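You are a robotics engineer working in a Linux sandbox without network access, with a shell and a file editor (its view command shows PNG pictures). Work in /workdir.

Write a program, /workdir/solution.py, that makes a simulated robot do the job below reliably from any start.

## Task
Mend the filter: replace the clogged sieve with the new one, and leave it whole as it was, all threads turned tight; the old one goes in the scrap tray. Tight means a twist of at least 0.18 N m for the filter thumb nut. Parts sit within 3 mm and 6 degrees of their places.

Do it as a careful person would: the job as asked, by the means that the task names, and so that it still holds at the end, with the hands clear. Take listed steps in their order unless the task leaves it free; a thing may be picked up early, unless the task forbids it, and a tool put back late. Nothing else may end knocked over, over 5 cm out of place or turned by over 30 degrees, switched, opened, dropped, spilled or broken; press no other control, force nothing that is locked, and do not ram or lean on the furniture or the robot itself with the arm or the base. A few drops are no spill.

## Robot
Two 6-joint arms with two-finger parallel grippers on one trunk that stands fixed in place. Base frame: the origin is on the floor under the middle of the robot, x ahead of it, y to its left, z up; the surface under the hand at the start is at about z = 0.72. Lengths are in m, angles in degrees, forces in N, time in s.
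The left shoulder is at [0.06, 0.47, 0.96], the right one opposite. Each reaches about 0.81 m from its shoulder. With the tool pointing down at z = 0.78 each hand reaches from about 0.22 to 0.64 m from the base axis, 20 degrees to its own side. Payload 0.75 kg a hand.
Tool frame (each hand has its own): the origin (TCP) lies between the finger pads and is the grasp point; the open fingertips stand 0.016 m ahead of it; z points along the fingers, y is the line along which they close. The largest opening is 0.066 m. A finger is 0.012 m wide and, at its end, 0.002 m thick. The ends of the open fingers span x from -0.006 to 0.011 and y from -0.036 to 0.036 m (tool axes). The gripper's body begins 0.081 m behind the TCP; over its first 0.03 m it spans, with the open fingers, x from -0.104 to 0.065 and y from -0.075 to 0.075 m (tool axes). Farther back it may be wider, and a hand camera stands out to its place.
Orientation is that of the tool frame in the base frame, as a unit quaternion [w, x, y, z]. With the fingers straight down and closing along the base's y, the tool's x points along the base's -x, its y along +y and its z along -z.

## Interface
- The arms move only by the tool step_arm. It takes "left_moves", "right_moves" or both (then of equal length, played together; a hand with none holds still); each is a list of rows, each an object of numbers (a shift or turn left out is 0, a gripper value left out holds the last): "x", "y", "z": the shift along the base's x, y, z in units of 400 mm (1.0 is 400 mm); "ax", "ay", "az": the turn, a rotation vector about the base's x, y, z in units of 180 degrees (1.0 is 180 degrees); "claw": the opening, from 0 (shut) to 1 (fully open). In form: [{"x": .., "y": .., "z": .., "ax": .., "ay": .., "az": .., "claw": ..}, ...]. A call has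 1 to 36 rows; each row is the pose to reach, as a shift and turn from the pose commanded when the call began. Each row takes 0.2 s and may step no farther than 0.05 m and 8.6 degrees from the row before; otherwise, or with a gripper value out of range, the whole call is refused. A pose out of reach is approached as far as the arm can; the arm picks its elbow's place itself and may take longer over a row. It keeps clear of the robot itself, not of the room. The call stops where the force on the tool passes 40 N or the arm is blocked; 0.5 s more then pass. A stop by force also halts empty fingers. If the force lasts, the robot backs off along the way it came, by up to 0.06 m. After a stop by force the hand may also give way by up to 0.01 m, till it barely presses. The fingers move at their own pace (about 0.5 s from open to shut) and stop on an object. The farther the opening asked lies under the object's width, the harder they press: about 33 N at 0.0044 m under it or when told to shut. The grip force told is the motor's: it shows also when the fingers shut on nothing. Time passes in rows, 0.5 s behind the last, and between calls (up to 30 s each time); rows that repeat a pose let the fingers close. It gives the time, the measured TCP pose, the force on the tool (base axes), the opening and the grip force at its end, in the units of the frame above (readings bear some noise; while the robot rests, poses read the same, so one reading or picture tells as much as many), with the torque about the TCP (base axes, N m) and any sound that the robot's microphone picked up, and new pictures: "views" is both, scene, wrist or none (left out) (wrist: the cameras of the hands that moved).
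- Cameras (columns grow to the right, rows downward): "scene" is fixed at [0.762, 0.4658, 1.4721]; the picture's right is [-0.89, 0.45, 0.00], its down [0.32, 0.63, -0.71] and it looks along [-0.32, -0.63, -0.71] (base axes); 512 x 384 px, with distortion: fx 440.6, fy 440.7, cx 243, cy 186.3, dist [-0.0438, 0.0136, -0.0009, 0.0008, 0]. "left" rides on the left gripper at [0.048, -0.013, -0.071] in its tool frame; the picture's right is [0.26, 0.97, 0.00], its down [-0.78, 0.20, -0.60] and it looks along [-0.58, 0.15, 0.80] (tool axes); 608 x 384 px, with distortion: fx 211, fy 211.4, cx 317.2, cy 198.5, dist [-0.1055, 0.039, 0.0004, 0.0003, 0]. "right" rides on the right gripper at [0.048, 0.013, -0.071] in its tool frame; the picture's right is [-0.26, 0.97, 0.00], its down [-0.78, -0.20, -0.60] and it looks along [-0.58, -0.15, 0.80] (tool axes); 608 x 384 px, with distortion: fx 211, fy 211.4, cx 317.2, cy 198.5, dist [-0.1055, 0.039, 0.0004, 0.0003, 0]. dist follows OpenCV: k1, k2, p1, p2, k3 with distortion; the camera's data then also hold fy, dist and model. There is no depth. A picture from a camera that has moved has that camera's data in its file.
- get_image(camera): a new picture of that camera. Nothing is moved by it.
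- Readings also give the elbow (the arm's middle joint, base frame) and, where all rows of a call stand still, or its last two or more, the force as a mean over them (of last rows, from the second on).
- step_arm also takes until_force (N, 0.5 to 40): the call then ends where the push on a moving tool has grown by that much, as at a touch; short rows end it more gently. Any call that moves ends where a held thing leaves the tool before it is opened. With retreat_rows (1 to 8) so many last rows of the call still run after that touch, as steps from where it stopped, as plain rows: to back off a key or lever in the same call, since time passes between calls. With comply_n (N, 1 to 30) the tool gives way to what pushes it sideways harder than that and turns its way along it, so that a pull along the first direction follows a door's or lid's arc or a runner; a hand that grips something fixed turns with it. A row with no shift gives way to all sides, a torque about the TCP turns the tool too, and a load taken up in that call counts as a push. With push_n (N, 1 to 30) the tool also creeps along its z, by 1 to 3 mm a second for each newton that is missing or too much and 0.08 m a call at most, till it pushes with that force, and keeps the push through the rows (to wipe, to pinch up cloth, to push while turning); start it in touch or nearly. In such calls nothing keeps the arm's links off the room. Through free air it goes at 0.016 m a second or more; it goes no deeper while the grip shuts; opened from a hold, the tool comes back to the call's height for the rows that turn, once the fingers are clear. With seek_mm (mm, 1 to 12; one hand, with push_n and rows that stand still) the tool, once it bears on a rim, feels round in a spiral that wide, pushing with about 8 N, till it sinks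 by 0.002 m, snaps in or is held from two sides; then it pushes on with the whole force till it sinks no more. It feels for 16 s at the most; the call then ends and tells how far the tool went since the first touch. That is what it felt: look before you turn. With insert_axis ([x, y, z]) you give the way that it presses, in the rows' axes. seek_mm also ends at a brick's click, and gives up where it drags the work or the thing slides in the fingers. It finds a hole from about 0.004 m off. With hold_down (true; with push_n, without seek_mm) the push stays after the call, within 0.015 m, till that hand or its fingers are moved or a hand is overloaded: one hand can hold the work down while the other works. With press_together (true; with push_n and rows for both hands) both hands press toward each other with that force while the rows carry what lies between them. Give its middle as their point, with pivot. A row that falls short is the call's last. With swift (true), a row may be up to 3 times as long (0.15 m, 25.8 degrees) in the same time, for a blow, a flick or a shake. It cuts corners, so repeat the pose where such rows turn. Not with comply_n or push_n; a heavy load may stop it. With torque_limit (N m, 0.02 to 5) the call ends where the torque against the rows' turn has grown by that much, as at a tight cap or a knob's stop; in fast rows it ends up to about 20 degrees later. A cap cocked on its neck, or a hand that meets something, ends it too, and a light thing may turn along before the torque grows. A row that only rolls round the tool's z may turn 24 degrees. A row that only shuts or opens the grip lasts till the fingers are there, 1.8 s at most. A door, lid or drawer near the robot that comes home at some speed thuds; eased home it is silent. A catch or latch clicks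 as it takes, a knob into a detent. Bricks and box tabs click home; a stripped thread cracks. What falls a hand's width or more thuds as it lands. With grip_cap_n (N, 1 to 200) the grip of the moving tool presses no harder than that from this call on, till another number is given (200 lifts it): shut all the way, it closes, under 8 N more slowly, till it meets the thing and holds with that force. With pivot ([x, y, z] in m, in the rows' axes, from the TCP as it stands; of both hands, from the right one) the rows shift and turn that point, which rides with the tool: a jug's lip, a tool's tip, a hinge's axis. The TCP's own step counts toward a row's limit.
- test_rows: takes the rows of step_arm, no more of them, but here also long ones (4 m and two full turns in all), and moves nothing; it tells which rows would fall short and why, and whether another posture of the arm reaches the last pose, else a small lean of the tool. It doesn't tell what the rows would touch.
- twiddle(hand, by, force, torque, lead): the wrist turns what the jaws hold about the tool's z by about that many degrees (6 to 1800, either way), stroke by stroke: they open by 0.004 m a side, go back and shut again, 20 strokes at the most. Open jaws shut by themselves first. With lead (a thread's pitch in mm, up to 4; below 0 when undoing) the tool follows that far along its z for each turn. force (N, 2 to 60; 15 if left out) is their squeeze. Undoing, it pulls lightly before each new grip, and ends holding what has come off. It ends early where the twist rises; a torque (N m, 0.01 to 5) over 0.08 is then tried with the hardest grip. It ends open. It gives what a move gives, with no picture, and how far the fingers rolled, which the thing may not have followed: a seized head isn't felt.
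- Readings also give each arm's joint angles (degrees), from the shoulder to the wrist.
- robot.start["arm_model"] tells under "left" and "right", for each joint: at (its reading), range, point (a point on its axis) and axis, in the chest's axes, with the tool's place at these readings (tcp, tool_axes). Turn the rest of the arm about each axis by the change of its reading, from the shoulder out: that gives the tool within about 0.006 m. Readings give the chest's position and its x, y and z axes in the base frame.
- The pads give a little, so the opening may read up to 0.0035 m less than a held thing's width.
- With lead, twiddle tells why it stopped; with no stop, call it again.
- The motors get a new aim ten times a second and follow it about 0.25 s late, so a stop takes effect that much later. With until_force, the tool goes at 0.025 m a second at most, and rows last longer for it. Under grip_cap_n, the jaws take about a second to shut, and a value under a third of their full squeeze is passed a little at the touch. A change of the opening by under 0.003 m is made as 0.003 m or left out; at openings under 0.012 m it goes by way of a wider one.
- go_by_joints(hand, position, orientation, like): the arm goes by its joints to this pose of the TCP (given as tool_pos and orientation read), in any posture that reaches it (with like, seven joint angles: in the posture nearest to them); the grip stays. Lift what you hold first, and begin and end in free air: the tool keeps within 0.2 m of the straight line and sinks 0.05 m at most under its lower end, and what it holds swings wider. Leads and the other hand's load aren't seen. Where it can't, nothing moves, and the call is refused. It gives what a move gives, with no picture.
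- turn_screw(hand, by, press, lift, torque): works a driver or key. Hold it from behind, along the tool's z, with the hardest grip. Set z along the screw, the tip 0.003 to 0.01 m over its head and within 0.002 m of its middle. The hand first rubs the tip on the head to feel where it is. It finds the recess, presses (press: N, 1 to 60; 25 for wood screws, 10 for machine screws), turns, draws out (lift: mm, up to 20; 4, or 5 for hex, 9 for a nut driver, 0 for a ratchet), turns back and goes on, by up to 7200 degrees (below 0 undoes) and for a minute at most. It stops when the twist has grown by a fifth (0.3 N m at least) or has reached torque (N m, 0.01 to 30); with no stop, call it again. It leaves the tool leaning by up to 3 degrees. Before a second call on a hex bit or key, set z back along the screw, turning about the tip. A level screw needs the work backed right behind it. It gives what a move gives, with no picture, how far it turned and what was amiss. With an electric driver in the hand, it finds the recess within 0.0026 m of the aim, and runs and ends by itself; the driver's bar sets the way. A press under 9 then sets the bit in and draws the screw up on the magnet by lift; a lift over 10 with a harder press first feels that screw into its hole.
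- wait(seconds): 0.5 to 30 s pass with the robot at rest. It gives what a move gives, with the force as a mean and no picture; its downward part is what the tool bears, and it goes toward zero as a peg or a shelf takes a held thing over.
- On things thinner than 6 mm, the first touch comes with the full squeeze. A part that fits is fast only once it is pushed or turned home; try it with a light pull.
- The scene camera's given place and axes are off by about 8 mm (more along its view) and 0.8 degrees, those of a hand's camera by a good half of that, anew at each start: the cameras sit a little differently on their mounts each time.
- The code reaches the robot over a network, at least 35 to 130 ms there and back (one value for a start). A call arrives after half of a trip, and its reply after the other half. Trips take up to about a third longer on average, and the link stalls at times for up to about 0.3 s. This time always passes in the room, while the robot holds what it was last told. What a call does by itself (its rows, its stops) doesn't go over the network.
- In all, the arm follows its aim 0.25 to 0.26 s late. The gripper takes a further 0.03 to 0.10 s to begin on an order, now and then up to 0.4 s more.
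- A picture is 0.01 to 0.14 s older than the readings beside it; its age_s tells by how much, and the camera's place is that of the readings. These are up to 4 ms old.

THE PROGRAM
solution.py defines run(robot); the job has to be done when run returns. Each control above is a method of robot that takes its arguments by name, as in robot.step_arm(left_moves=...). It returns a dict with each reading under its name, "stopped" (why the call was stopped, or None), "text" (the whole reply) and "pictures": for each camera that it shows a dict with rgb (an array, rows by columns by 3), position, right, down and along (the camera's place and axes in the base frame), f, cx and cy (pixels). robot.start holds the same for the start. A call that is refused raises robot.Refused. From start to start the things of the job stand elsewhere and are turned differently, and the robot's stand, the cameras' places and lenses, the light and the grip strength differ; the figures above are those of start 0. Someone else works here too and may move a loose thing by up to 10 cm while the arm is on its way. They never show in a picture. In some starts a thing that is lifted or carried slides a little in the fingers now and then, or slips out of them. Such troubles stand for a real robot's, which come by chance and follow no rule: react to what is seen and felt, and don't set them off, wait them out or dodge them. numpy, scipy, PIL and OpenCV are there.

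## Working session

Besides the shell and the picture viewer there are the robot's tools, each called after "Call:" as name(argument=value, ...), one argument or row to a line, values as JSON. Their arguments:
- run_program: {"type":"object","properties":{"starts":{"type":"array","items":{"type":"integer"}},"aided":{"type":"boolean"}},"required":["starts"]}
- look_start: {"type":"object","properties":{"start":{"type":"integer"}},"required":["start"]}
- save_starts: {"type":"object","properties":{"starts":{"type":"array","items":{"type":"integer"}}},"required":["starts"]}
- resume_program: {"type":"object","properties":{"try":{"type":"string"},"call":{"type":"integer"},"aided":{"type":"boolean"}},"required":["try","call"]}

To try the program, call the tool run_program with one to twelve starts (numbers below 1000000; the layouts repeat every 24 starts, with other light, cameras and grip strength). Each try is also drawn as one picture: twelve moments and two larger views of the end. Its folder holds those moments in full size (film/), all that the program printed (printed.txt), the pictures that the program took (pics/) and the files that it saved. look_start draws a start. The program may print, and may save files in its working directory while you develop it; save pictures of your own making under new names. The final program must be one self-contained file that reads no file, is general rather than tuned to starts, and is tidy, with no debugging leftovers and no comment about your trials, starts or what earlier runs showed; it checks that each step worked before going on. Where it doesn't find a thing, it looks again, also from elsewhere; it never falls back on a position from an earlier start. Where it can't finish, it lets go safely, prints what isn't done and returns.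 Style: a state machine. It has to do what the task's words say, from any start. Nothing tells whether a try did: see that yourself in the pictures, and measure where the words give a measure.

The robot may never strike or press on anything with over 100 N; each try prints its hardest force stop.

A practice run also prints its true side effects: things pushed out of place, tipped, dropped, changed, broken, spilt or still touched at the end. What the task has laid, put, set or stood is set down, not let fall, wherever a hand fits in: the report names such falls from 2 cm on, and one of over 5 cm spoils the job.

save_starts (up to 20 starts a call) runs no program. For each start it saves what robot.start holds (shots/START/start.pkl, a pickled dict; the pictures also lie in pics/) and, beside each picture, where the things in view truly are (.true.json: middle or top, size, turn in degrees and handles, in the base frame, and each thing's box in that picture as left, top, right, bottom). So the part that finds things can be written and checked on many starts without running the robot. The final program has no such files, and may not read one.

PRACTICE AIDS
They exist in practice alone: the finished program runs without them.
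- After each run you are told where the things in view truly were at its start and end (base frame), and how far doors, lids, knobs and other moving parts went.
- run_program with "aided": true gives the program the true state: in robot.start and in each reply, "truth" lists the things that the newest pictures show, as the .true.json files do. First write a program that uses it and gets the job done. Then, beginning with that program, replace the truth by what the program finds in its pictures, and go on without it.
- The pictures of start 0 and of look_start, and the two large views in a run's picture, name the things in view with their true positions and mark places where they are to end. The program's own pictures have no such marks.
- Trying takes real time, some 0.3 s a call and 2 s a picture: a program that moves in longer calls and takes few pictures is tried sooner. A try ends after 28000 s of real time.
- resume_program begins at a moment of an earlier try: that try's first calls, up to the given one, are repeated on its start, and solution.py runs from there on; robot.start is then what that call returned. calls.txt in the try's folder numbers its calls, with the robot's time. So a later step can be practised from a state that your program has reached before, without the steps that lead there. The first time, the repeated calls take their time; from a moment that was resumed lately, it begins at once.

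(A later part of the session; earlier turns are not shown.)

View /workdir/tmp/a.png

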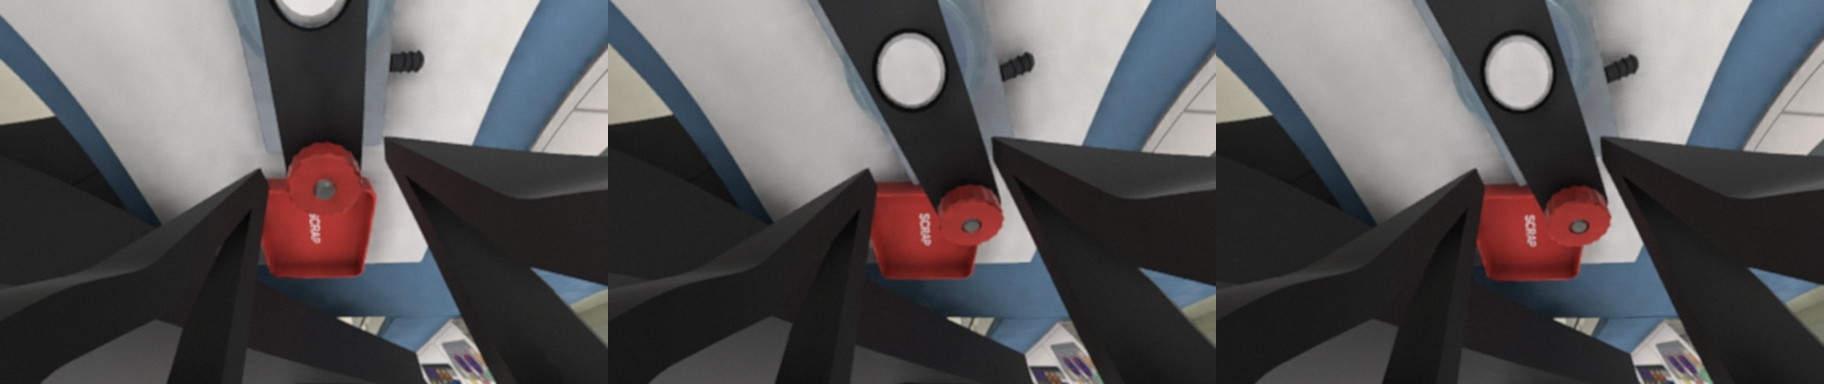

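```bash
cd /workdir && ls && cat build.sh && wc -l src/* dev/* && cat src/10_geometry.py
```

```text
build.sh
dev
mont.py
pics
runs
shots
solution.py
src
start0
tmp
#!/bin/bash
cd /workdir; cat src/*.py > dev/core.py
    127 src/10_geometry.py
    277 src/20_vision.py
     41 src/30_parts.py
    213 src/40_arm.py
      0 dev/__pycache__
     15 dev/a1.py
     23 dev/a2.py
     45 dev/a3.py
     26 dev/a4.py
     45 dev/a5.py
     38 dev/a6.py
     39 dev/arm0.py
    658 dev/core.py
     29 dev/exp.py
     16 dev/harness.py
     41 dev/kin.py
     40 dev/kin0.py
    138 dev/vis.py
   1811 totalwc: dev/__pycache__: Is a directory
```

```bash
cd /workdir && cat src/20_vision.py src/30_parts.py
```

```text
# --------------------------------------------------------------------------------------
# Vision: edge models of the things are fitted to the pictures.
# --------------------------------------------------------------------------------------

RED, BLUE, YELLOW, DARK, LIGHT = range(5)
HUES = np.array([(1, -0.5, -0.5), (-0.5, -0.5, 1), (0.5, 0.5, -1),
                 (-0.33, -0.33, -0.33), (0.33, 0.33, 0.33)], np.float32)


class Shot:
    """A picture, balanced so that the board is white, and the pose of its camera."""

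    def __init__(self, picture):
        self.focal = np.array([picture["f"], picture.get("fy", picture["f"])])
        self.centre = np.array([picture["cx"], picture["cy"]])
        self.dist = np.array(picture.get("dist", np.zeros(5)), float)
        left, _, right = np.linalg.svd(
            np.array([picture["right"], picture["down"], picture["along"]]).T)
        self.camera = pose(left @ right, picture["position"])
        rgb = np.asarray(picture["rgb"], np.float32)
        smooth = cv2.blur(rgb, (5, 5)).reshape(-1, 3)
        grey = smooth[smooth.min(1) >= 0.72 * smooth.max(1)]
        level = grey.sum(1)
        low, high = np.percentile(level, [75, 96])
        white = np.median(grey[(level >= low) & (level <= high)], axis=0)
        self.image = cv2.GaussianBlur(rgb / np.maximum(white, 40), (0, 0), 0.6)
        self.size = np.array(self.image.shape[1::-1])
        self.hidden = np.zeros(self.image.shape[:2], bool)
        self._slopes = {}

    def pixels(self, points):
        """Pixels of points given in the camera's frame."""
        x = points[..., :2] / np.maximum(points[..., 2:], 1e-3)
        a, b = x[..., :1], x[..., 1:]
        r = a * a + b * b
        k1, k2, p1, p2, k3 = self.dist
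        skew = np.concatenate([2 * p1 * a * b + p2 * (r + 2 * a * a),
                               p1 * (r + 2 * b * b) + 2 * p2 * a * b], -1)
        return (x * (1 + r * (k1 + r * (k2 + r * k3))) + skew) * self.focal + self.centre

    def project(self, points):
        return self.pixels(apply(inverse(self.camera), points))

    def on_plane(self, pixels, height):
        """Where the rays through the pixels meet a level plane."""
        pixels = np.asarray(pixels, float)
        ray = np.concatenate([(pixels - self.centre) / self.focal,
                              np.ones(pixels.shape[:-1] + (1,))], -1)
        for _ in range(15):
            ray[..., :2] += 0.8 * (pixels - self.pixels(ray)) / self.focal
        ray = ray @ self.camera[:3, :3].T
        eye = self.camera[:3, 3]
        return eye + ray * (height - eye[2]) / np.minimum(ray[..., 2:], -1e-3)

    def index(self, pixels):
        """Rows, columns and whether each pixel is in plain view."""
        inside = ((pixels > 3) & (pixels < self.size - 4)).all(-1)
        cell = np.clip(pixels + 0.5, 0, self.size - 1).astype(int)
        return cell[..., 1], cell[..., 0], inside & ~self.hidden[cell[..., 1], cell[..., 0]]

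    def colours(self, pixels):
        pixels = np.clip(pixels, -1e4, 1e4).astype(np.float32)
        return cv2.remap(self.image, pixels[..., 0], pixels[..., 1], cv2.INTER_CUBIC,
                         borderMode=cv2.BORDER_REPLICATE)

    def slopes(self, blur):
        """Slopes of each hue, scaled so that they equal the contrast of a step."""
        if blur not in self._slopes:
            hues = cv2.GaussianBlur(self.image, (0, 0), blur) @ HUES.T
            hues *= 2.5 * float(np.hypot(blur, 1.2))
            self._slopes[blur] = np.gradient(hues, axis=1), np.gradient(hues, axis=0)
        return self._slopes[blur]

    def hide(self, points, margin):
        """Leave out what lies behind the convex hull of these points."""
        hull = cv2.convexHull(self.project(points).clip(-3000, 3000).astype(np.int32))
        mask = cv2.fillConvexPoly(np.zeros(self.hidden.shape, np.uint8), hull, 1)
        self.hidden |= cv2.dilate(mask, np.ones((2 * margin + 1,) * 2, np.uint8)) > 0


def circle(radius, x=0.0, count=36):
    angles = (np.arange(count) + 0.5) * 2 * np.pi / count
    return np.c_[x + radius * np.cos(angles), radius * np.sin(angles)]


def oblong(half_x, half_y, radius, count=4):
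    corners = [(1, 1), (-1, 1), (-1, -1), (1, -1)]
    return np.array([(sx * (half_x - radius) + radius * np.cos(angle),
                      sy * (half_y - radius) + radius * np.sin(angle))
                     for k, (sx, sy) in enumerate(corners)
                     for angle in (np.linspace(0, 1, count) + k) * np.pi / 2])


class Prism:
    """An upright convex solid. `far`, `near`, `foot` and `side` give the hue that falls off
    outwards across the far and near top edge, the near bottom edge and the outline's sides."""

    def __init__(self, outline, bottom, top, far=None, near=None, foot=None, side=None,
                 opaque=True, step=0.003):
        self.outline, self.bottom, self.top, self.step = outline, bottom, top, step
        self.far, self.near, self.foot, self.side, self.opaque = far, near, foot, side, opaque
        sides = np.roll(outline, -1, 0) - outline
        self.along = np.c_[unit(sides), np.zeros(len(sides))]
        self.out = np.cross(self.along, UP)
        counts = np.maximum(1, np.round(np.linalg.norm(sides, axis=1) / step)).astype(int)
        self.face = np.repeat(np.arange(len(sides)), counts)
        parts = np.concatenate([(np.arange(n) + 0.5) / n for n in counts])
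        self.rim = outline[self.face] + sides[self.face] * parts[:, None]
        self.normals = np.r_[self.out, [UP, -UP]]
        self.offsets = np.r_[(self.out[:, :2] * outline).sum(1), top, -bottom]

    def edges(self, eye):
        """Points, tangents, outward directions and hue of each edge as seen from `eye`."""
        facing = self.out @ eye > self.offsets[:-2]
        front = facing[self.face]
        for chosen, height, hue in ((~front, self.top, self.far), (front, self.top, self.near),
                                    (front, self.bottom, self.foot)):
            if hue is not None and chosen.any():
                face = self.face[chosen]
                yield (np.c_[self.rim[chosen], np.full(len(face), height)],
                       self.along[face], self.out[face], hue)
        if self.side is not None:
            heights = np.arange(self.bottom + self.step / 2, self.top, self.step)
            ones = np.ones((len(heights), 1))
            for k in np.nonzero(facing != np.roll(facing, 1))[0]:
                yield (np.c_[ones * self.outline[k], heights], ones * UP,
                       ones * unit(self.out[k] + self.out[k - 1]), self.side)

    def covers(self, eye, points, grow=0.0):
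        """Whether the solid stands between the eye and each point."""
        rays = points - eye
        rates = rays @ self.normals.T
        times = (self.offsets + grow - self.normals @ eye) / np.where(rates == 0, 1e-12, rates)
        end = 1 - 0.0015 / np.linalg.norm(rays, axis=1)
        return (np.where(rates < 0, times, 0).max(1)
                < np.minimum(np.where(rates >= 0, times, 1).min(1), end))

    def distance(self, points):
        return (points @ self.normals.T - self.offsets).max(-1)


class Line:
    """A straight edge that is always in view."""
    opaque = False

    def __init__(self, start, end, outward, hue, count):
        ones = np.ones((count, 1))
        self.edge = (np.linspace(start, end, count), ones * unit(np.subtract(end, start)),
                     ones * outward, hue)

    def edges(self, eye):
        yield self.edge


@dataclass
class Fit:
    pose: np.ndarray
    quality: float          # the share of the model's edge that was found, 0 to 1
    count: int              # edge points in view
    information: np.ndarray  # inverse covariance of a twist in the model's frame


def spread(level, height, tip, yaw, pivot=(0, 0, 0)):
    """Columns of twists that span how far a pose may be off, turning about `pivot`."""
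    columns = np.diag([level, level, height, tip, tip, yaw]).astype(float)
    columns[:3, 3:] = np.cross(pivot, np.radians(columns[3:, 3:])).T
    return columns


def visible_edges(shot, model, place, others=(), masked=True):
    """The model's edge points in view, with their pixels, normals in the picture and hues."""
    seen = inverse(shot.camera) @ place
    eye = inverse(seen)[:3, 3]
    pieces = []
    for solid in model:
        for points, along, out, hue in solid.edges(eye):
            free = np.ones(len(points), bool)
            for other in model:
                if other is not solid and other.opaque:
                    free &= ~other.covers(eye, points + 0.0005 * out)
            pieces.append((points[free], along[free], out[free], np.full(free.sum(), hue)))
    if not pieces:
        return np.zeros((0, 3)), np.zeros((0, 2)), np.zeros((0, 2)), np.zeros(0, int)
    points, along, out, hues = (np.concatenate(piece) for piece in zip(*pieces))
    pixels = shot.pixels(apply(seen, points))
    normals = unit(shot.pixels(apply(seen, points + 1e-4 * along)) - pixels) @ [[0, -1], [1, 0]]
    outward = shot.pixels(apply(seen, points + 1e-4 * out)) - pixels
    normals *= np.sign((outward * normals).sum(1))[:, None]
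    free = apply(seen, points)[:, 2] > 0.02
    if masked:
        free &= shot.index(pixels)[2]
    for solids, where in others:
        into = inverse(where) @ place
        for solid in solids:
            if solid.opaque:
                free &= ~solid.covers(apply(into, eye), apply(into, points), 0.001)
    return points[free], pixels[free], normals[free], hues[free]


def nearest_edges(shot, pixels, normals, hues, reach):
    """Offset along each normal, and strength, of the best edge within `reach` pixels."""
    steps = np.arange(-reach - 1, reach + 1.01, 0.5)
    profile = (shot.colours(pixels[:, None] + normals[:, None] * steps[:, None])
               * HUES[hues][:, None]).sum(2)
    fall = profile[:, :-2] - profile[:, 2:]
    before, middle, after, steps = fall[:, :-2], fall[:, 1:-1], fall[:, 2:], steps[2:-2]
    peaks = np.where((middle >= before) & (middle >= after), np.maximum(middle, 0), 0)
    best = (np.sqrt(peaks) * np.exp(-0.5 * (steps / reach) ** 2)).argmax(1)
    at = np.arange(len(pixels)), best
    curve = np.minimum(before[at] - 2 * middle[at] + after[at], -1e-6)
    return steps[best] + 0.5 * np.clip(0.5 * (before[at] - after[at]) / curve, -1, 1), peaks[at]


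def hunt(shot, model, place, doubt, others=(), seed=0, size=500):
    """A coarse search over the poses that `doubt` allows; returns their coefficients."""
    random = np.random.default_rng(seed)
    points, _, normals, hues = visible_edges(shot, model, place, others, masked=False)
    if len(points) < 8:
        return np.zeros(6)
    some = random.permutation(len(points))[:160]
    points, normals, hues = points[some], normals[some], hues[some]
    seen = inverse(shot.camera) @ place
    trials = random.normal(size=(4 * size, 6))
    trials[0] = 0
    for blur, jitter in ((4, 0.15), (4, 0.1), (2.5, 0.08), (2.5, 0.05), (2.5, 0.04),
                         (1.2, 0.03), (1.2, 0.02), (1.2, 0.0)):
        twists = trials @ doubt.T
        moved = points @ from_vector(twists[:, 3:]).transpose(0, 2, 1) + twists[:, None, :3]
        rows, columns, free = shot.index(shot.pixels(apply(seen, moved)))
        right, down = shot.slopes(blur)
        fall = -(right[rows, columns, hues] * normals[:, 0]
                 + down[rows, columns, hues] * normals[:, 1])
        scores = np.where(free, np.tanh(fall / 0.15), 0.2).mean(1) - 0.004 * (trials ** 2).sum(1)
        elite = trials[np.argsort(-scores)[:size // 12]]
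        a, b, c = elite[random.integers(len(elite), size=(3, size))]
        trials = a + 0.5 * (b - c) + jitter * random.normal(size=(size, 6))
        trials[:len(elite)] = elite
    return trials[0]


def refine(shot, model, place, doubt, others=(), start=np.zeros(6), reaches=(6, 4, 3, 3, 3)):
    """Pull the model's edges onto the picture's, within what `doubt` allows."""
    state = np.array(start, float)
    for reach in reaches:
        current = place @ twist(doubt @ state)
        points, pixels, normals, hues = visible_edges(shot, model, current, others)
        if len(points) < 8:
            return Fit(current, 0.0, len(points), np.zeros((6, 6)))
        offsets, strength = nearest_edges(shot, pixels, normals, hues, reach)
        rates = np.stack([((shot.project(apply(current @ twist(step), points)) - pixels)
                           * normals).sum(1) / step.sum()
                          for step in np.diag([1e-5] * 3 + [1e-3] * 3)], 1)
        trust = np.clip(strength / 0.06, 0, 1) * (strength > 0.012)
        scaled, change = rates @ doubt, np.zeros(6)
        for _ in range(6):
            weights = trust / (1 + ((offsets - scaled @ change) / (0.25 * reach)) ** 2) ** 2
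            change = np.linalg.solve(scaled.T @ (scaled * weights[:, None]) + np.eye(6),
                                     scaled.T @ (weights * offsets) - state)
        state += change
    misses = offsets - scaled @ change
    quality = (np.clip(strength / 0.04, 0, 1) * np.exp(-0.5 * (misses / 0.8) ** 2)).mean()
    return Fit(place @ twist(doubt @ state), float(quality), len(points),
               rates.T @ (rates * weights[:, None]))


def locate(shot, model, place, doubt, others=(), hunts=1, enough=0.75):
    """The best fit near `place`: by refining first, then after coarse searches."""
    best = refine(shot, model, place, doubt, others)
    for seed in range(hunts):
        if best.quality >= enough and best.count >= 30:
            break
        fit = refine(shot, model, place, doubt, others,
                     hunt(shot, model, place, doubt, others, seed))
        best = max(best, fit, key=lambda f: f.quality * min(f.count, 30))
    return best


# --------------------------------------------------------------------------------------
# The things. Each has its origin in the middle of its foot.
# --------------------------------------------------------------------------------------

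BOARD_TOP = 0.728
STUD_X, STUD_TOP = 0.06, 0.105
TIP = 0.016


def moved(model, x=0.0, z=0.0):
    return [Prism(s.outline + (x, 0), s.bottom + z, s.top + z, s.far, s.near, s.foot, s.side,
                  s.opaque, s.step) for s in model]


PLATE = [Prism(oblong(0.0849, 0.0449, 0.002, 2), 0, 0.014, far=DARK)]
STUDS = [Prism(circle(0.004, x, 12), 0.014, STUD_TOP) for x in (-STUD_X, STUD_X)]
NUT = [Prism(circle(0.0137), 0.0045, 0.0136, far=RED, foot=RED, side=RED, step=0.002)]
BAR = [Prism(oblong(0.0748, 0.0158, 0.010), 0.0016, 0.0112, far=DARK, foot=DARK)]
DOME = [Prism(circle(0.0285), 0, 0.054), Prism(circle(0.0109), 0.06, 0.074, far=LIGHT)]
WHOLE = (PLATE + STUDS + moved(DOME, z=0.016) + moved(BAR, z=0.076)
         + moved(NUT, -STUD_X, 0.088) + moved(NUT, STUD_X, 0.088))


def finger_corners(side, opening, back):
    """The four corners of a finger's cross-section at a distance `back` from its tip."""
    inner = opening / 2
    return np.array([(x, side * y, TIP - back)
                     for x in (-0.0014 - 0.365 * back, 0.0081 + 0.213 * back)
                     for y in (inner, inner + 0.0028 + 0.413 * back)])


def finger_edges(opening):
    lines = []
    for side in (-1, 1):
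        tip, low, high = (finger_corners(side, opening, back) for back in (0, 0.002, 0.03))
        lines += [Line(tip[0] + (0.0015, 0, 0), tip[2] - (0.0025, 0, 0), UP, DARK, 6),
                  Line(low[0], high[0] + (0, side * 0.0031, 0), (-1, 0, 0), DARK, 12),
                  Line(low[3], high[3], (1, side, 0), DARK, 12)]
    return lines
```

```bash
cd /workdir && cat src/40_arm.py dev/harness.py dev/exp.py solution.py
```

```text
# --------------------------------------------------------------------------------------
# The arms: calibration against the pictures, and moves that allow for the joints' friction.
# --------------------------------------------------------------------------------------

FULL_OPENING = 0.066
STIFFNESS = np.radians([80.0, 80.0, 80.0, 25.0, 25.0, 12.0])    # N m for each degree
STICK_SLIP = 0.16                                               # scatter of a joint's move


class Interrupted(Exception):
    """The robot ended a move early."""


class Arm:
    def __init__(self, robot, side):
        self.robot, self.side, self.reply = robot, side, robot.start
        self.shoulder = np.array([0.06, 0.47 if side == "left" else -0.47, 0.96])
        self.command = self.q
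        self.droop = np.array([0.0, -1.1, -0.6, 0.0, 0.0, 0.0])
        self.friction = np.array([0.35, 0.75, 0.35, 0.2, 0.2, 0.36])
        self.claw = FULL_OPENING
        self.mount = inverse(self.read) @ Shot(robot.start["pictures"][side]).camera
        self.errors = np.zeros(15)      # joint zeros, shift of the base, twist of the camera

    # ---- readings

    @property
    def read(self):
        w, x, y, z = self.reply[self.side + "_orientation"]
        return pose(Rotation.from_quat([x, y, z, w]).as_matrix(),
                    self.reply[self.side + "_tool_pos"])

    @property
    def q(self):
        return backward(self.shoulder, self.read)

    @property
    def opening(self):
        return self.reply[self.side + "_opening"]

    @property
    def tool(self):
        return self.tool_at(self.q)

    def tool_at(self, q, errors=None):
        errors = self.errors if errors is None else errors
        return forward(self.shoulder + errors[6:9], q + errors[:6])

    def camera_at(self, q, errors=None):
        errors = self.errors if errors is None else errors
        return self.tool_at(q, errors) @ self.mount @ twist(errors[9:])

    def joints(self, tool):
        q = backward(self.shoulder + self.errors[6:9], tool) - self.errors[:6]
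        q[5] = wrap(q[5])
        return q

    def reaches(self, tool, margin=0.0):
        q = self.joints(tool)
        wrist = forward(np.zeros(3), q) @ shift(z=-WRIST_TO_TCP)
        return (np.linalg.norm(wrist[:3, 3]) < REACH - margin and q[1] < 67 and q[2] < 150
                and abs(q[3]) < 80 and 12 < q[4] < 120 and abs(q[5]) < 171)

    def look(self):
        picture = self.robot.get_image(camera=self.side)["pictures"][self.side]
        shot = Shot(picture)
        shot.camera = self.camera_at(self.q)
        return shot

    def hide_fingers(self, shot):
        for side in (-1, 1):
            corners = [finger_corners(side, self.opening, back) for back in (0, 0.03, 0.06)]
            shot.hide(apply(self.tool, np.concatenate(corners)), 4)
        return shot

    # ---- moves

    def send(self, commands, **options):
        """One call of step_arm for each 36 joint commands."""
        for first in range(0, len(commands), 36):
            origin, rows = forward(self.shoulder, self.command), []
            for command in commands[first:first + 36]:
                goal = forward(self.shoulder, command)
                values = np.r_[(goal[:3, 3] - origin[:3, 3]) / 0.4,
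                               to_vector(goal[:3, :3] @ origin[:3, :3].T) / 180,
                               np.clip(self.claw / FULL_OPENING, 0, 1)]
                rows.append(dict(zip(("x", "y", "z", "ax", "ay", "az", "claw"), values.tolist())))
            self.reply = self.robot.step_arm(**{self.side + "_moves": rows}, **options)
            self.command = np.array(command)
            if self.reply["stopped"]:
                self.command = self.q + self.droop
                raise Interrupted(self.reply["stopped"])

    def drive(self, path, free=True, extra=0.0, rests=0):
        """Follow joint positions, each joint led by its friction. `extra` loads the last one."""
        start = position = self.q
        command, way, commands = self.command, np.zeros(6), []
        for goal in path:
            moves = np.abs(goal - position) > 0.04
            way = np.where(moves, np.sign(goal - position), way)
            position = np.where(moves, goal, position)
            command = np.where(moves, goal + self.droop + way * self.friction, command)
            commands.append(command)
        commands[-1] = commands[-1] + extra
        self.send(self.smooth(commands) + commands[-1:] * rests)
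        if free:
            surprise = np.clip(np.where(way != 0, position - self.q, 0), -3, 3)
            stuck = np.abs(self.q - start) < 0.03
            self.droop += np.where(stuck, surprise + 0.05 * way, 0.6 * surprise)
            self.friction = np.clip(self.friction + 0.1 * way * surprise.clip(-0.5, 0.5), 0.1, 1.3)

    def smooth(self, commands):
        """Split steps that would be too long for a row."""
        result, last = [], self.command
        for command in commands:
            step = untwist(inverse(forward(self.shoulder, last)) @ forward(self.shoulder, command))
            only_rolls = np.abs(command - last)[:5].max() < 1e-9
            turn = max(np.linalg.norm(step[3:]), abs(command[5] - last[5]))
            count = int(np.ceil(max(np.linalg.norm(step[:3]) / 0.04,
                                    turn / (22 if only_rolls else 7.5), 1)))
            result += [last + (command - last) * (k + 1) / count for k in range(count)]
            last = command
        return result

    def line(self, start, end, pace):
        """Joint positions that take the TCP along a straight line."""
        a, b = self.tool_at(start), self.tool_at(end)
        count = int(np.ceil(max(np.linalg.norm(a[:3, 3] - b[:3, 3]) / pace,
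                                np.abs(end - start).max() / 7, 1)))
        path = []
        for share in np.arange(1, count + 1) / count:
            q = start + share * (end - start)
            tool = pose(self.tool_at(q)[:3, :3], a[:3, 3] + share * (b[:3, 3] - a[:3, 3]))
            path.append(self.joints(tool))
            path[-1][5] = q[5] + wrap(path[-1][5] - q[5])
        return path

    def move(self, *goals, pace=0.025, **options):
        path, last = [], self.q
        for goal in goals:
            path += self.line(last, self.joints(goal), pace)
            last = path[-1]
        self.drive(path, **options)

    def settle(self, goal, level=0.0006, height=0.001, turn=1.0, point=np.zeros(3), tries=10):
        """Creep up on a pose, each time with the joints that promise the least error."""
        scale = 1 / np.array([level, level, height, turn, turn, turn])
        subsets = np.array(list(itertools.product((False, True), repeat=6))[1:])
        for attempt in range(tries + 1):
            tool = self.tool
            error = scale * np.r_[apply(goal, point) - apply(tool, point),
                                  to_vector(goal[:3, :3] @ tool[:3, :3].T)]
            worst = max(np.hypot(*error[:2]), abs(error[2]), np.hypot(*error[3:5]), abs(error[5]))
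            if worst < 1 or attempt == tries:
                return worst
            rates = scale[:, None] * jacobian(self.tool_at, self.q, point)
            choices = []
            for subset in subsets:
                step = np.zeros(6)
                step[subset] = np.linalg.lstsq(rates[:, subset], error, rcond=None)[0]
                scatter = STICK_SLIP ** 2 * (rates[:, subset] ** 2).sum()
                cost = ((error - rates @ step) ** 2).sum() + 0.15 * scatter
                choices.append((cost + 0.05 * (step ** 2).sum(), step))
            self.drive([self.q + min(choices, key=lambda choice: choice[0])[1]])

    def roll(self, angle, **options):
        """Turn the wrist alone to this reading."""
        command = self.command.copy()
        command[5] = angle
        self.send(self.smooth([command]), **options)

    def grip(self, opening, **options):
        self.claw = opening
        self.send([self.command] * 3, **options)


def calibrate(arms, sightings, mounts, housing):
    """Find the arms' errors and the housing's pose that explain the pictures best.

    sightings: (arm, joints, housing in the camera's frame, information)
    mounts: (arm, tool in the camera's frame, information)
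    """
    likely = np.r_[3, 1.0, 1.0, 4, 4, 4, 0.006, 0.006, 0.004, [0.006] * 3, [0.6] * 3]
    floor = np.diag([0.0003] * 3 + [0.1] * 3) ** 2

    def whiten(information):
        covariance = 4 * np.linalg.inv(information + np.diag([1e3] * 3 + [1e-3] * 3)) + floor
        return np.linalg.cholesky(np.linalg.inv(covariance)).T

    sighting_weights = [whiten(entry[-1]) for entry in sightings]
    mount_weights = [whiten(entry[-1]) for entry in mounts]

    def unpack(x):
        errors = {arm: x[15 * k:15 * k + 15] * likely for k, arm in enumerate(arms)}
        return errors, housing @ pose(rot_z(x[-1] * 5), (x[-3] * 0.01, x[-2] * 0.01, 0))

    def residuals(x):
        errors, place = unpack(x)
        result = [x[:-3], 0.1 * x[-3:]]
        for (arm, q, seen, _), weight in zip(sightings, sighting_weights):
            result.append(weight @ untwist(inverse(arm.camera_at(q, errors[arm]) @ seen) @ place))
        for (arm, seen, _), weight in zip(mounts, mount_weights):
            result.append(weight @ untwist(inverse(arm.mount @ twist(errors[arm][9:]) @ seen)))
        return np.concatenate(result)

    start = np.concatenate([arm.errors / likely for arm in arms] + [np.zeros(3)])
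    errors, place = unpack(least_squares(residuals, start, loss="soft_l1", f_scale=2,
                                         max_nfev=25).x)
    for arm in arms:
        arm.errors = errors[arm]
    return place
import pickle,time,numpy as np
np.set_printoptions(precision=4,suppress=True,linewidth=170)
class Logged:
    def __init__(s,robot):
        s._r=robot;s.Refused=robot.Refused;s.start=robot.start;s.log=[('start',{},robot.start)];s.truth={}
    def __getattr__(s,n):
        def f(**kw):
            try: o=getattr(s._r,n)(**kw)
            except s.Refused as e:
                s.log.append((n,kw,('refused',str(e))));raise
            s.log.append((n,kw,o));s.lastreply=o;return o
        return f
    def note(s,k,v): s.log.append(('note',k,v))
    def save(s): pickle.dump(s.log,open('log.pkl','wb'))
    def tr(s,n):
        return [(t['centre'],t['yaw'],t['tilt']) for t in s.lastreply['truth'] if n in t['name'] and 'centre' in t]
from core import *
from harness import *
def survey(robot,a,H):
    S=[];Mo=[]
    az=heading(H[:3,3]-a.shoulder);f=rot_z(az)[:,0]
    for k,(back,z,yaw,lean) in enumerate([(0.02,.93,0,0),(0.02,.90,70,0),(0.0,.90,150,0),(0.05,.89,0,15),(0.02,.90,-70,0),(0.01,.89,-150,0),(0.03,.88,0,-8)]):
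        for b in np.arange(back,.3,.01):
            g=pose(rot_z(az)@rot_y(180-lean)@rot_z(-yaw),H[:3,3]-b*f+(0,0,z-.728))
            if a.reaches(g): break
        a.move(g,rests=1);s=a.look()
        if k<4:
            cam=s.camera;s.camera=inverse(a.tool)@cam
            F=locate(s,finger_edges(a.opening),np.eye(4),spread(.006,.006,.5,.5,s.camera[:3,3]) if k==0 else spread(.002,.002,.3,.3,s.camera[:3,3]),hunts=3)
            if F.quality>.6: Mo.append((a,inverse(s.camera)@F.pose,F.information))
            print('finger',round(F.quality,2),F.count,untwist(F.pose))
            if k==0: calibrate([a],[],Mo,H)
            s.camera=a.camera_at(a.q)
        a.hide_fingers(s)
        piv=apply(inverse(H),a.tool[:3,3])
        F=locate(s,WHOLE,H,spread(.008,.005,3.5,4,piv) if not S else spread(.004,.003,1.5,1.5,piv),hunts=4)
        print('sight',round(F.quality,2),F.count,untwist(inverse(H)@F.pose))
        if F.quality>.62:
            S.append((a,a.q,inverse(s.camera)@F.pose,F.information));H=calibrate([a],S,Mo,H)
    print('errors',a.errors,'H',H[:3,3],heading(H[:3,0]))
    return H
def say(a,t):
    o=a.reply;h=a.side;print(t,'p',a.tool[:3,3],'F',o[h+'_contact_force'],'M',o[h+'_moment'],'open',o[h+'_opening'],o[h+'_grip_force'])
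def snap(robot,a,tag):
    s=a.look();robot.note(tag,dict(camera=s.camera,tool=a.tool,opening=a.opening,q=a.q));return a.hide_fingers(s)
import sys;sys.path.insert(0,'/workdir/dev')
from exp import *
def run(robot):
  robot=Logged(robot)
  try:
    t=[t for t in robot.start['truth'] if 'dome' in t['name']][0];H=pose(rot_z(t['yaw']),t['centre'][:2]+[.728])
    L=Arm(robot,'left');a=Arm(robot,'right')
    L.move(hand_pose((.35,.35,1.0),-20))
    H=survey(robot,a,H)
    N=H@shift(STUD_X,0,.088);az=heading(N[:3,3]-a.shoulder)
    a.claw=.05
    a.move(hand_pose(N[:3,3]+(0,0,.06),az))
    z=0
    for k in range(20):
        a.roll(165)
        g=pose(hand_pose((0,0,0),az)[:3,:3]@rot_z(a.q[5]+a.errors[5]),N[:3,3]+(0,0,z+.0185))
        if k==0: a.move(g@shift(z=-.012),pace=.01);a.settle(g@shift(z=-.012),.001,.002)
        n0=len(robot.log);e=a.settle(g,.0007,.001,1.5);n1=len(robot.log)
        s=snap(robot,a,'nut');F=locate(s,NUT,N@shift(z=z),spread(.002,.002,.01,.01))
        print('k',k,'settle',round(e,2),n1-n0,'nutfit',round(F.quality,2),(F.pose[:3,3]-N[:3,3])*1e3,'intool',(inverse(a.tool)@F.pose)[:3,3]*1e3)
        a.grip(0);P=[a.tool[:3,3]]
        for to in (55,-55,-165): a.roll(to);P.append(a.tool[:3,3])
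        print('   orbit',((np.array(P)-g[:3,3])*1e3).round(1).tolist(),a.opening,robot.tr('nut')[-1:],robot.tr('housing'))
        z+=.00125*330/360
        if z>.009:
            c=a.command.copy();z0=a.tool[2,3];a.move(shift(z=.006)@a.tool,free=False);print('   lift',(a.tool[2,3]-z0)*1e3,robot.tr('nut')[-1:],a.reply['right_contact_force'])
            if a.tool[2,3]-z0>.003: break
            a.send([c])
        a.grip(.05)
    a.move(shift(z=.03)@a.tool);snap(robot,a,'held');say(a,'up');print(robot.tr('nut'))
  finally: robot.save()
```

```bash
cd /workdir && cat src/10_geometry.py; ls runs; cat runs/008_start13/printed.txt | head -60; cat shots/13/pics/000_scene.true.json | head -120
```

```text
import itertools
from dataclasses import dataclass

import cv2
import numpy as np
from scipy.optimize import least_squares
from scipy.spatial.transform import Rotation

# --------------------------------------------------------------------------------------
# Geometry. Poses are 4 x 4 matrices, lengths are metres, angles are degrees.
# --------------------------------------------------------------------------------------

UP = np.array([0.0, 0.0, 1.0])


def pose(rotation=np.eye(3), position=(0, 0, 0)):
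    matrix = np.eye(4)
    matrix[:3, :3], matrix[:3, 3] = rotation, position
    return matrix


def shift(x=0.0, y=0.0, z=0.0):
    return pose(position=(x, y, z))


def rot_y(angle):
    c, s = np.cos(np.radians(angle)), np.sin(np.radians(angle))
    return np.array([[c, 0, s], [0, 1, 0], [-s, 0, c]])


def rot_z(angle):
    c, s = np.cos(np.radians(angle)), np.sin(np.radians(angle))
    return np.array([[c, -s, 0], [s, c, 0], [0, 0, 1]])


def from_vector(turn):
    return Rotation.from_rotvec(turn, degrees=True).as_matrix()


def to_vector(rotation):
    return Rotation.from_matrix(rotation).as_rotvec(degrees=True)


def twist(values):
    """The pose for three shifts and a rotation vector."""
    return pose(from_vector(values[3:]), values[:3])


def untwist(matrix):
    return np.r_[matrix[:3, 3], to_vector(matrix[:3, :3])]


def inverse(matrix):
    return pose(matrix[:3, :3].T, -matrix[:3, :3].T @ matrix[:3, 3])


def apply(matrix, points):
    return np.asarray(points) @ matrix[:3, :3].T + matrix[:3, 3]


def unit(vectors):
    return vectors / np.maximum(np.linalg.norm(vectors, axis=-1, keepdims=True), 1e-12)


def heading(vector):
    return float(np.degrees(np.arctan2(vector[1], vector[0])))


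def wrap(angle, period=360.0):
    return (angle + period / 2) % period - period / 2


def tilt(matrix):
    return float(np.degrees(np.arccos(np.clip(matrix[2, 2], -1, 1))))


def upright(matrix):
    return pose(rot_z(heading(matrix[:3, 0])), matrix[:3, 3])


def apart(a, b):
    """The level distance between two poses."""
    return float(np.linalg.norm(a[:2, 3] - b[:2, 3]))


def hand_pose(position, yaw, lean=0.0):
    """Fingers down, the camera looking towards `yaw`, the tips swung that way by `lean`."""
    return pose(rot_z(yaw) @ rot_y(180 - lean), position)


# The arm: base turn, shoulder, elbow, forearm roll, wrist pitch, wrist roll.
UPPER_ARM = np.array([0.0595, 0.0, 0.3])
FOREARM = 0.3
WRIST_TO_TCP = 0.1998
REACH = 0.598


def forward(shoulder, q):
    upper = rot_z(q[0]) @ rot_y(q[1])
    fore = upper @ rot_y(q[2])
    hand = fore @ rot_z(q[3]) @ rot_y(q[4]) @ rot_z(q[5])
    return pose(hand, shoulder + upper @ UPPER_ARM + fore[:, 2] * FOREARM
                + hand[:, 2] * WRIST_TO_TCP)


def backward(shoulder, tool):
    wrist = tool[:3, 3] - tool[:3, 2] * WRIST_TO_TCP - shoulder
    upper, crook = np.linalg.norm(UPPER_ARM), np.arctan2(UPPER_ARM[0], UPPER_ARM[2])
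    bend = np.arccos(np.clip((wrist @ wrist - upper ** 2 - FOREARM ** 2)
                             / (2 * upper * FOREARM), -1, 1))
    rise = (np.arctan2(np.hypot(*wrist[:2]), wrist[2])
            - np.arctan2(FOREARM * np.sin(bend), upper + FOREARM * np.cos(bend)))
    base, pitch, elbow = heading(wrist), np.degrees(rise - crook), np.degrees(bend + crook)
    rest = (rot_z(base) @ rot_y(pitch + elbow)).T @ tool[:3, :3]
    return np.array([base, pitch, elbow, heading(rest[:2, 2]), tilt(rest),
                     heading((-rest[2, 0], rest[2, 1]))])


def jacobian(kinematics, q, point=np.zeros(3)):
    """Motion of a point of the tool, and the tool's turn, for one degree of each joint."""
    here = kinematics(q)
    columns = []
    for step in np.eye(6) * 0.01:
        there = kinematics(q + step)
        columns.append(np.r_[apply(there, point) - apply(here, point),
                             to_vector(there[:3, :3] @ here[:3, :3].T)] / 0.01)
    return np.array(columns).T
003_start0
004_start13
005_start13
006_start13
007_start13
007_start16
007_start20
008_start13
finger 0.96 60 [ 0.0053  0.0039 -0.0095 -0.0362  0.3195 -0.1667]
sight 0.78 365 [-0.002   0.0177 -0.0025  4.8955 -0.424   5.9302]
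finger 0.89 60 [ 0.0001 -0.     -0.0002 -0.0123  0.0947 -0.1125]
sight 0.71 291 [ 0.0006  0.001  -0.0001  0.5034 -0.1431  0.0227]
finger 0.86 60 [ 0.     -0.     -0.      0.0112  0.1107 -0.021 ]
sight 0.74 316 [ 0.0009 -0.0008 -0.0003 -0.2881 -0.108   0.0204]
finger 0.92 60 [ 0.0001 -0.     -0.     -0.0378  0.1165  0.0009]
sight 0.85 323 [ 0.0008  0.0013  0.0002  0.6167 -0.3357 -0.2755]
sight 0.75 196 [-0.0002  0.0009  0.0002  0.4686  0.1186  0.0166]
sight 0.76 272 [-0.0002  0.0003  0.0002  0.2708  0.129  -0.1511]
sight 0.8 360 [-0.0001 -0.0004  0.0006 -0.1599 -0.025  -0.036 ]
errors [ 0.0023 -0.3457  0.1105  5.1296  0.1488  2.7219 -0.     -0.      0.0002 -0.0023 -0.0011  0.0112 -0.2089 -0.05    0.1886] H [ 0.3661 -0.1052  0.728 ] -128.3045024440897
k 0 settle 0.83 2 nutfit 0.51 [ 0.3652 -0.1695 -0.5039] intool [ 0.2787 -0.0988 18.187 ]
   orbit [[0.4, -0.1, -1.0], [-1.0, -0.1, -0.9], [0.7, -1.8, -0.6], [1.9, 0.6, -0.7]] 0.0248 [([0.339, -0.164, 0.824], -172.0, 0)] [([0.385, -0.124, 0.78], -130.0, 0)]
k 1 settle 0.6 3 nutfit 0.07 [-0.2734 -0.3237  1.4348] intool [-0.1584  0.5063 18.3938]
   orbit [[-0.4, -0.1, 0.5], [1.5, 0.2, 1.8], [-1.4, -0.9, 2.1], [1.4, -2.6, 6.7]] 0.0 [([0.337, -0.188, 0.825], -100.0, 0)] [([0.367, -0.135, 0.78], -109.0, 0)]
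k 2 settle 0.85 2 nutfit 0.06 [-0.1485  0.0657  2.3405] intool [-0.0079 -0.0485 17.601 ]
   orbit [[-0.9, -0.5, -1.6], [0.1, 1.8, -4.0], [-6.5, 1.4, -3.9], [-4.6, -1.5, -2.8]] 0.0 [([0.337, -0.189, 0.825], 24.0, 0)] [([0.367, -0.136, 0.78], -110.0, 0)]
k 3 settle 2.37 10 nutfit 0.06 [-1.2575  0.7526  3.2513] intool [-1.486  -0.3798 20.7535]
   orbit [[-20.7, 13.4, -2.1], [-33.0, 28.4, -2.8], [-51.5, 33.4, -3.0], [-50.6, 29.1, -3.6]] 0.0 [([0.297, -0.153, 0.826], 110.0, 0)] [([0.356, -0.165, 0.78], 179.0, 0)]
Traceback (most recent call last):
  File "solution.py", line 18, in run
    n0=len(robot.log);e=a.settle(g,.0007,.001,1.5);n1=len(robot.log)
                        ~~~~~~~~^^^^^^^^^^^^^^^^^^
  File "/workdir/dev/core.py", line 611, in settle
    self.drive([self.q + min(choices, key=lambda choice: choice[0])[1]])
    ~~~~~~~~~~^^^^^^^^^^^^^^^^^^^^^^^^^^^^^^^^^^^^^^^^^^^^^^^^^^^^^^^^^^
  File "/workdir/dev/core.py", line 552, in drive
    self.send(self.smooth(commands) + commands[-1:] * rests)
    ~~~~~~~~~^^^^^^^^^^^^^^^^^^^^^^^^^^^^^^^^^^^^^^^^^^^^^^^
  File "/workdir/dev/core.py", line 539, in send
    raise Interrupted(self.reply["stopped"])
core.Interrupted: stopped in row 1 (right hand): the held thing left the tool; the commanded pose is now the measured one
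{"time_s": 0.0, "things": [{"name": "filter housing", "centre": [0.385, -0.124, 0.78], "size": [0.17, 0.112, 0.105], "yaw": -130.0, "tilt": 0, "foot_top_z": [0.728, 0.833], "box": [234, 179, 318, 293]}, {"name": "new sieve", "centre": [0.542, 0.103, 0.755], "size": [0.04, 0.04, 0.054], "yaw": -132.0, "tilt": 0, "foot_top_z": [0.728, 0.782], "box": [217, 139, 237, 167]}, {"name": "baffle ring", "centre": [0.377, -0.117, 0.775], "size": [0.047, 0.047, 0.016], "yaw": -130.0, "tilt": 0, "foot_top_z": [0.767, 0.783], "box": [258, 219, 274, 241]}, {"name": "filter dome", "centre": [0.377, -0.117, 0.782], "size": [0.057, 0.057, 0.076], "yaw": -130.0, "tilt": 0, "foot_top_z": [0.744, 0.82], "box": [255, 205, 291, 257]}, {"name": "clamp bar", "centre": [0.377, -0.117, 0.81], "size": [0.15, 0.032, 0.012], "yaw": -130.0, "tilt": 0, "foot_top_z": [0.804, 0.816], "box": [252, 185, 297, 249]}, {"name": "filter thumb nut", "centre": [0.415, -0.071, 0.823], "size": [0.028, 0.028, 0.015], "yaw": -130.0, "tilt": 0, "foot_top_z": [0.816, 0.831], "box": [254, 176, 271, 191]}, {"name": "filter thumb nut", "centre": [0.339, -0.164, 0.823], "size": [0.028, 0.028, 0.015], "yaw": -130.0, "tilt": 0, "foot_top_z": [0.816, 0.831], "box": [276, 222, 295, 240]}, {"name": "scrap tray", "top": [0.251, -0.247, 0.732], "size": [0.12, 0.1], "yaw": -132.0}, {"name": "filter service board", "centre": [0.381, -0.074, 0.724], "size": [0.58, 0.32, 0.008], "yaw": -132.0, "tilt": 0, "foot_top_z": [0.72, 0.728], "box": [149, 142, 418, 380]}, {"name": "scrap tray", "centre": [0.251, -0.247, 0.74], "size": [0.13, 0.11, 0.025], "yaw": -132.0, "tilt": 0, "foot_top_z": [0.728, 0.753], "box": [252, 289, 354, 372]}, {"name": "filter leaflet", "centre": [0.616, -0.279, 0.853], "size": [0.42, 0.193, 0.265], "yaw": -131.0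, "tilt": 0, "foot_top_z": [0.72, 0.985], "box": [328, 31, 514, 314]}]}
```

View /workdir/start0/pics/000_scene.png

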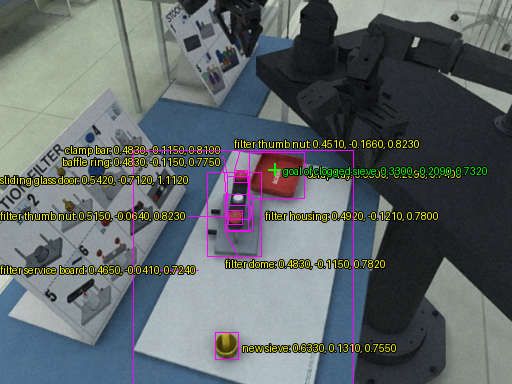

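```bash
cd /workdir && ls runs/008_start13 runs/008_start13/pics | head -60; cat mont.py; cat runs/008_start13/calls.txt | head -60
```

```text
runs/008_start13:
calls.txt
film
film.png
log.pkl
pics
printed.txt
solution.py

runs/008_start13/pics:
000_left.json
000_left.png
000_right.json
000_right.png
000_scene.json
000_scene.png
004_right.json
004_right.png
006_right.json
006_right.png
009_right.json
009_right.png
012_right.json
012_right.png
014_right.json
014_right.png
017_right.json
017_right.png
020_right.json
020_right.png
028_right.json
028_right.png
040_right.json
040_right.png
051_right.json
051_right.png
072_right.json
072_right.png
import cv2,numpy as np,sys,os
def mont(files,out,cols=3,scale=1.0,crop=None):
    ims=[]
    for f in files:
        im=cv2.imread(f) if isinstance(f,str) else f
        if crop: im=im[crop[1]:crop[3],crop[0]:crop[2]]
        im=cv2.resize(im,None,fx=scale,fy=scale,interpolation=cv2.INTER_CUBIC if scale>1 else cv2.INTER_AREA)
        if isinstance(f,str): cv2.putText(im,os.path.basename(f)[:-4],(4,14),0,0.5,(0,255,0),1)
        ims.append(im)
    h=max(i.shape[0] for i in ims);w=max(i.shape[1] for i in ims)
    ims=[cv2.copyMakeBorder(i,0,h-i.shape[0],0,w-i.shape[1],0) for i in ims]
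    while len(ims)%cols: ims.append(np.zeros_like(ims[0]))
    cv2.imwrite(out,np.vstack([np.hstack(ims[i:i+cols]) for i in range(0,len(ims),cols)]))
if __name__=='__main__':
    mont(sys.argv[4:],sys.argv[1],int(sys.argv[2]),float(sys.argv[3]))
1 3.7 s step_arm
2 6.8 s step_arm
3 6.9 s get_image
4 10.1 s step_arm
5 10.2 s get_image
6 14.1 s step_arm
7 14.2 s get_image
8 20.3 s step_arm
9 20.4 s get_image
10 23.6 s step_arm
11 23.6 s get_image
12 26.9 s step_arm
13 27.0 s get_image
14 32.3 s step_arm
15 32.4 s get_image
16 33.7 s step_arm
17 35.9 s step_arm
18 37.3 s step_arm
19 38.1 s step_arm
20 38.9 s step_arm
21 39.6 s step_arm
22 39.7 s get_image
23 41.2 s step_arm
24 42.8 s step_arm
25 44.4 s step_arm
26 46.2 s step_arm
27 47.5 s step_arm
28 51.1 s step_arm
29 51.9 s step_arm
30 52.7 s step_arm
31 53.5 s step_arm
32 53.5 s get_image
33 55.2 s step_arm
34 56.8 s step_arm
35 58.4 s step_arm
36 60.1 s step_arm
37 61.7 s step_arm
38 65.2 s step_arm
39 66.0 s step_arm
40 66.8 s step_arm
41 66.9 s get_image
42 68.6 s step_arm
43 70.2 s step_arm
44 72.0 s step_arm
45 73.6 s step_arm
46 75.3 s step_arm
47 78.9 s step_arm
48 80.2 s step_arm
49 81.0 s step_arm
50 81.8 s step_arm
51 82.5 s step_arm
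52 83.3 s step_arm
53 84.1 s step_arm
54 84.9 s step_arm
55 85.7 s step_arm
56 86.5 s step_arm
57 87.2 s step_arm
58 87.3 s get_image
59 88.8 s step_arm
60 90.4 s step_arm
```

```bash
cd /workdir && python3 mont.py tmp/m.png 2 1.3 runs/008_start13/pics/{012,017,020,028,040,051}_right.png
```

```text
(no output)
```

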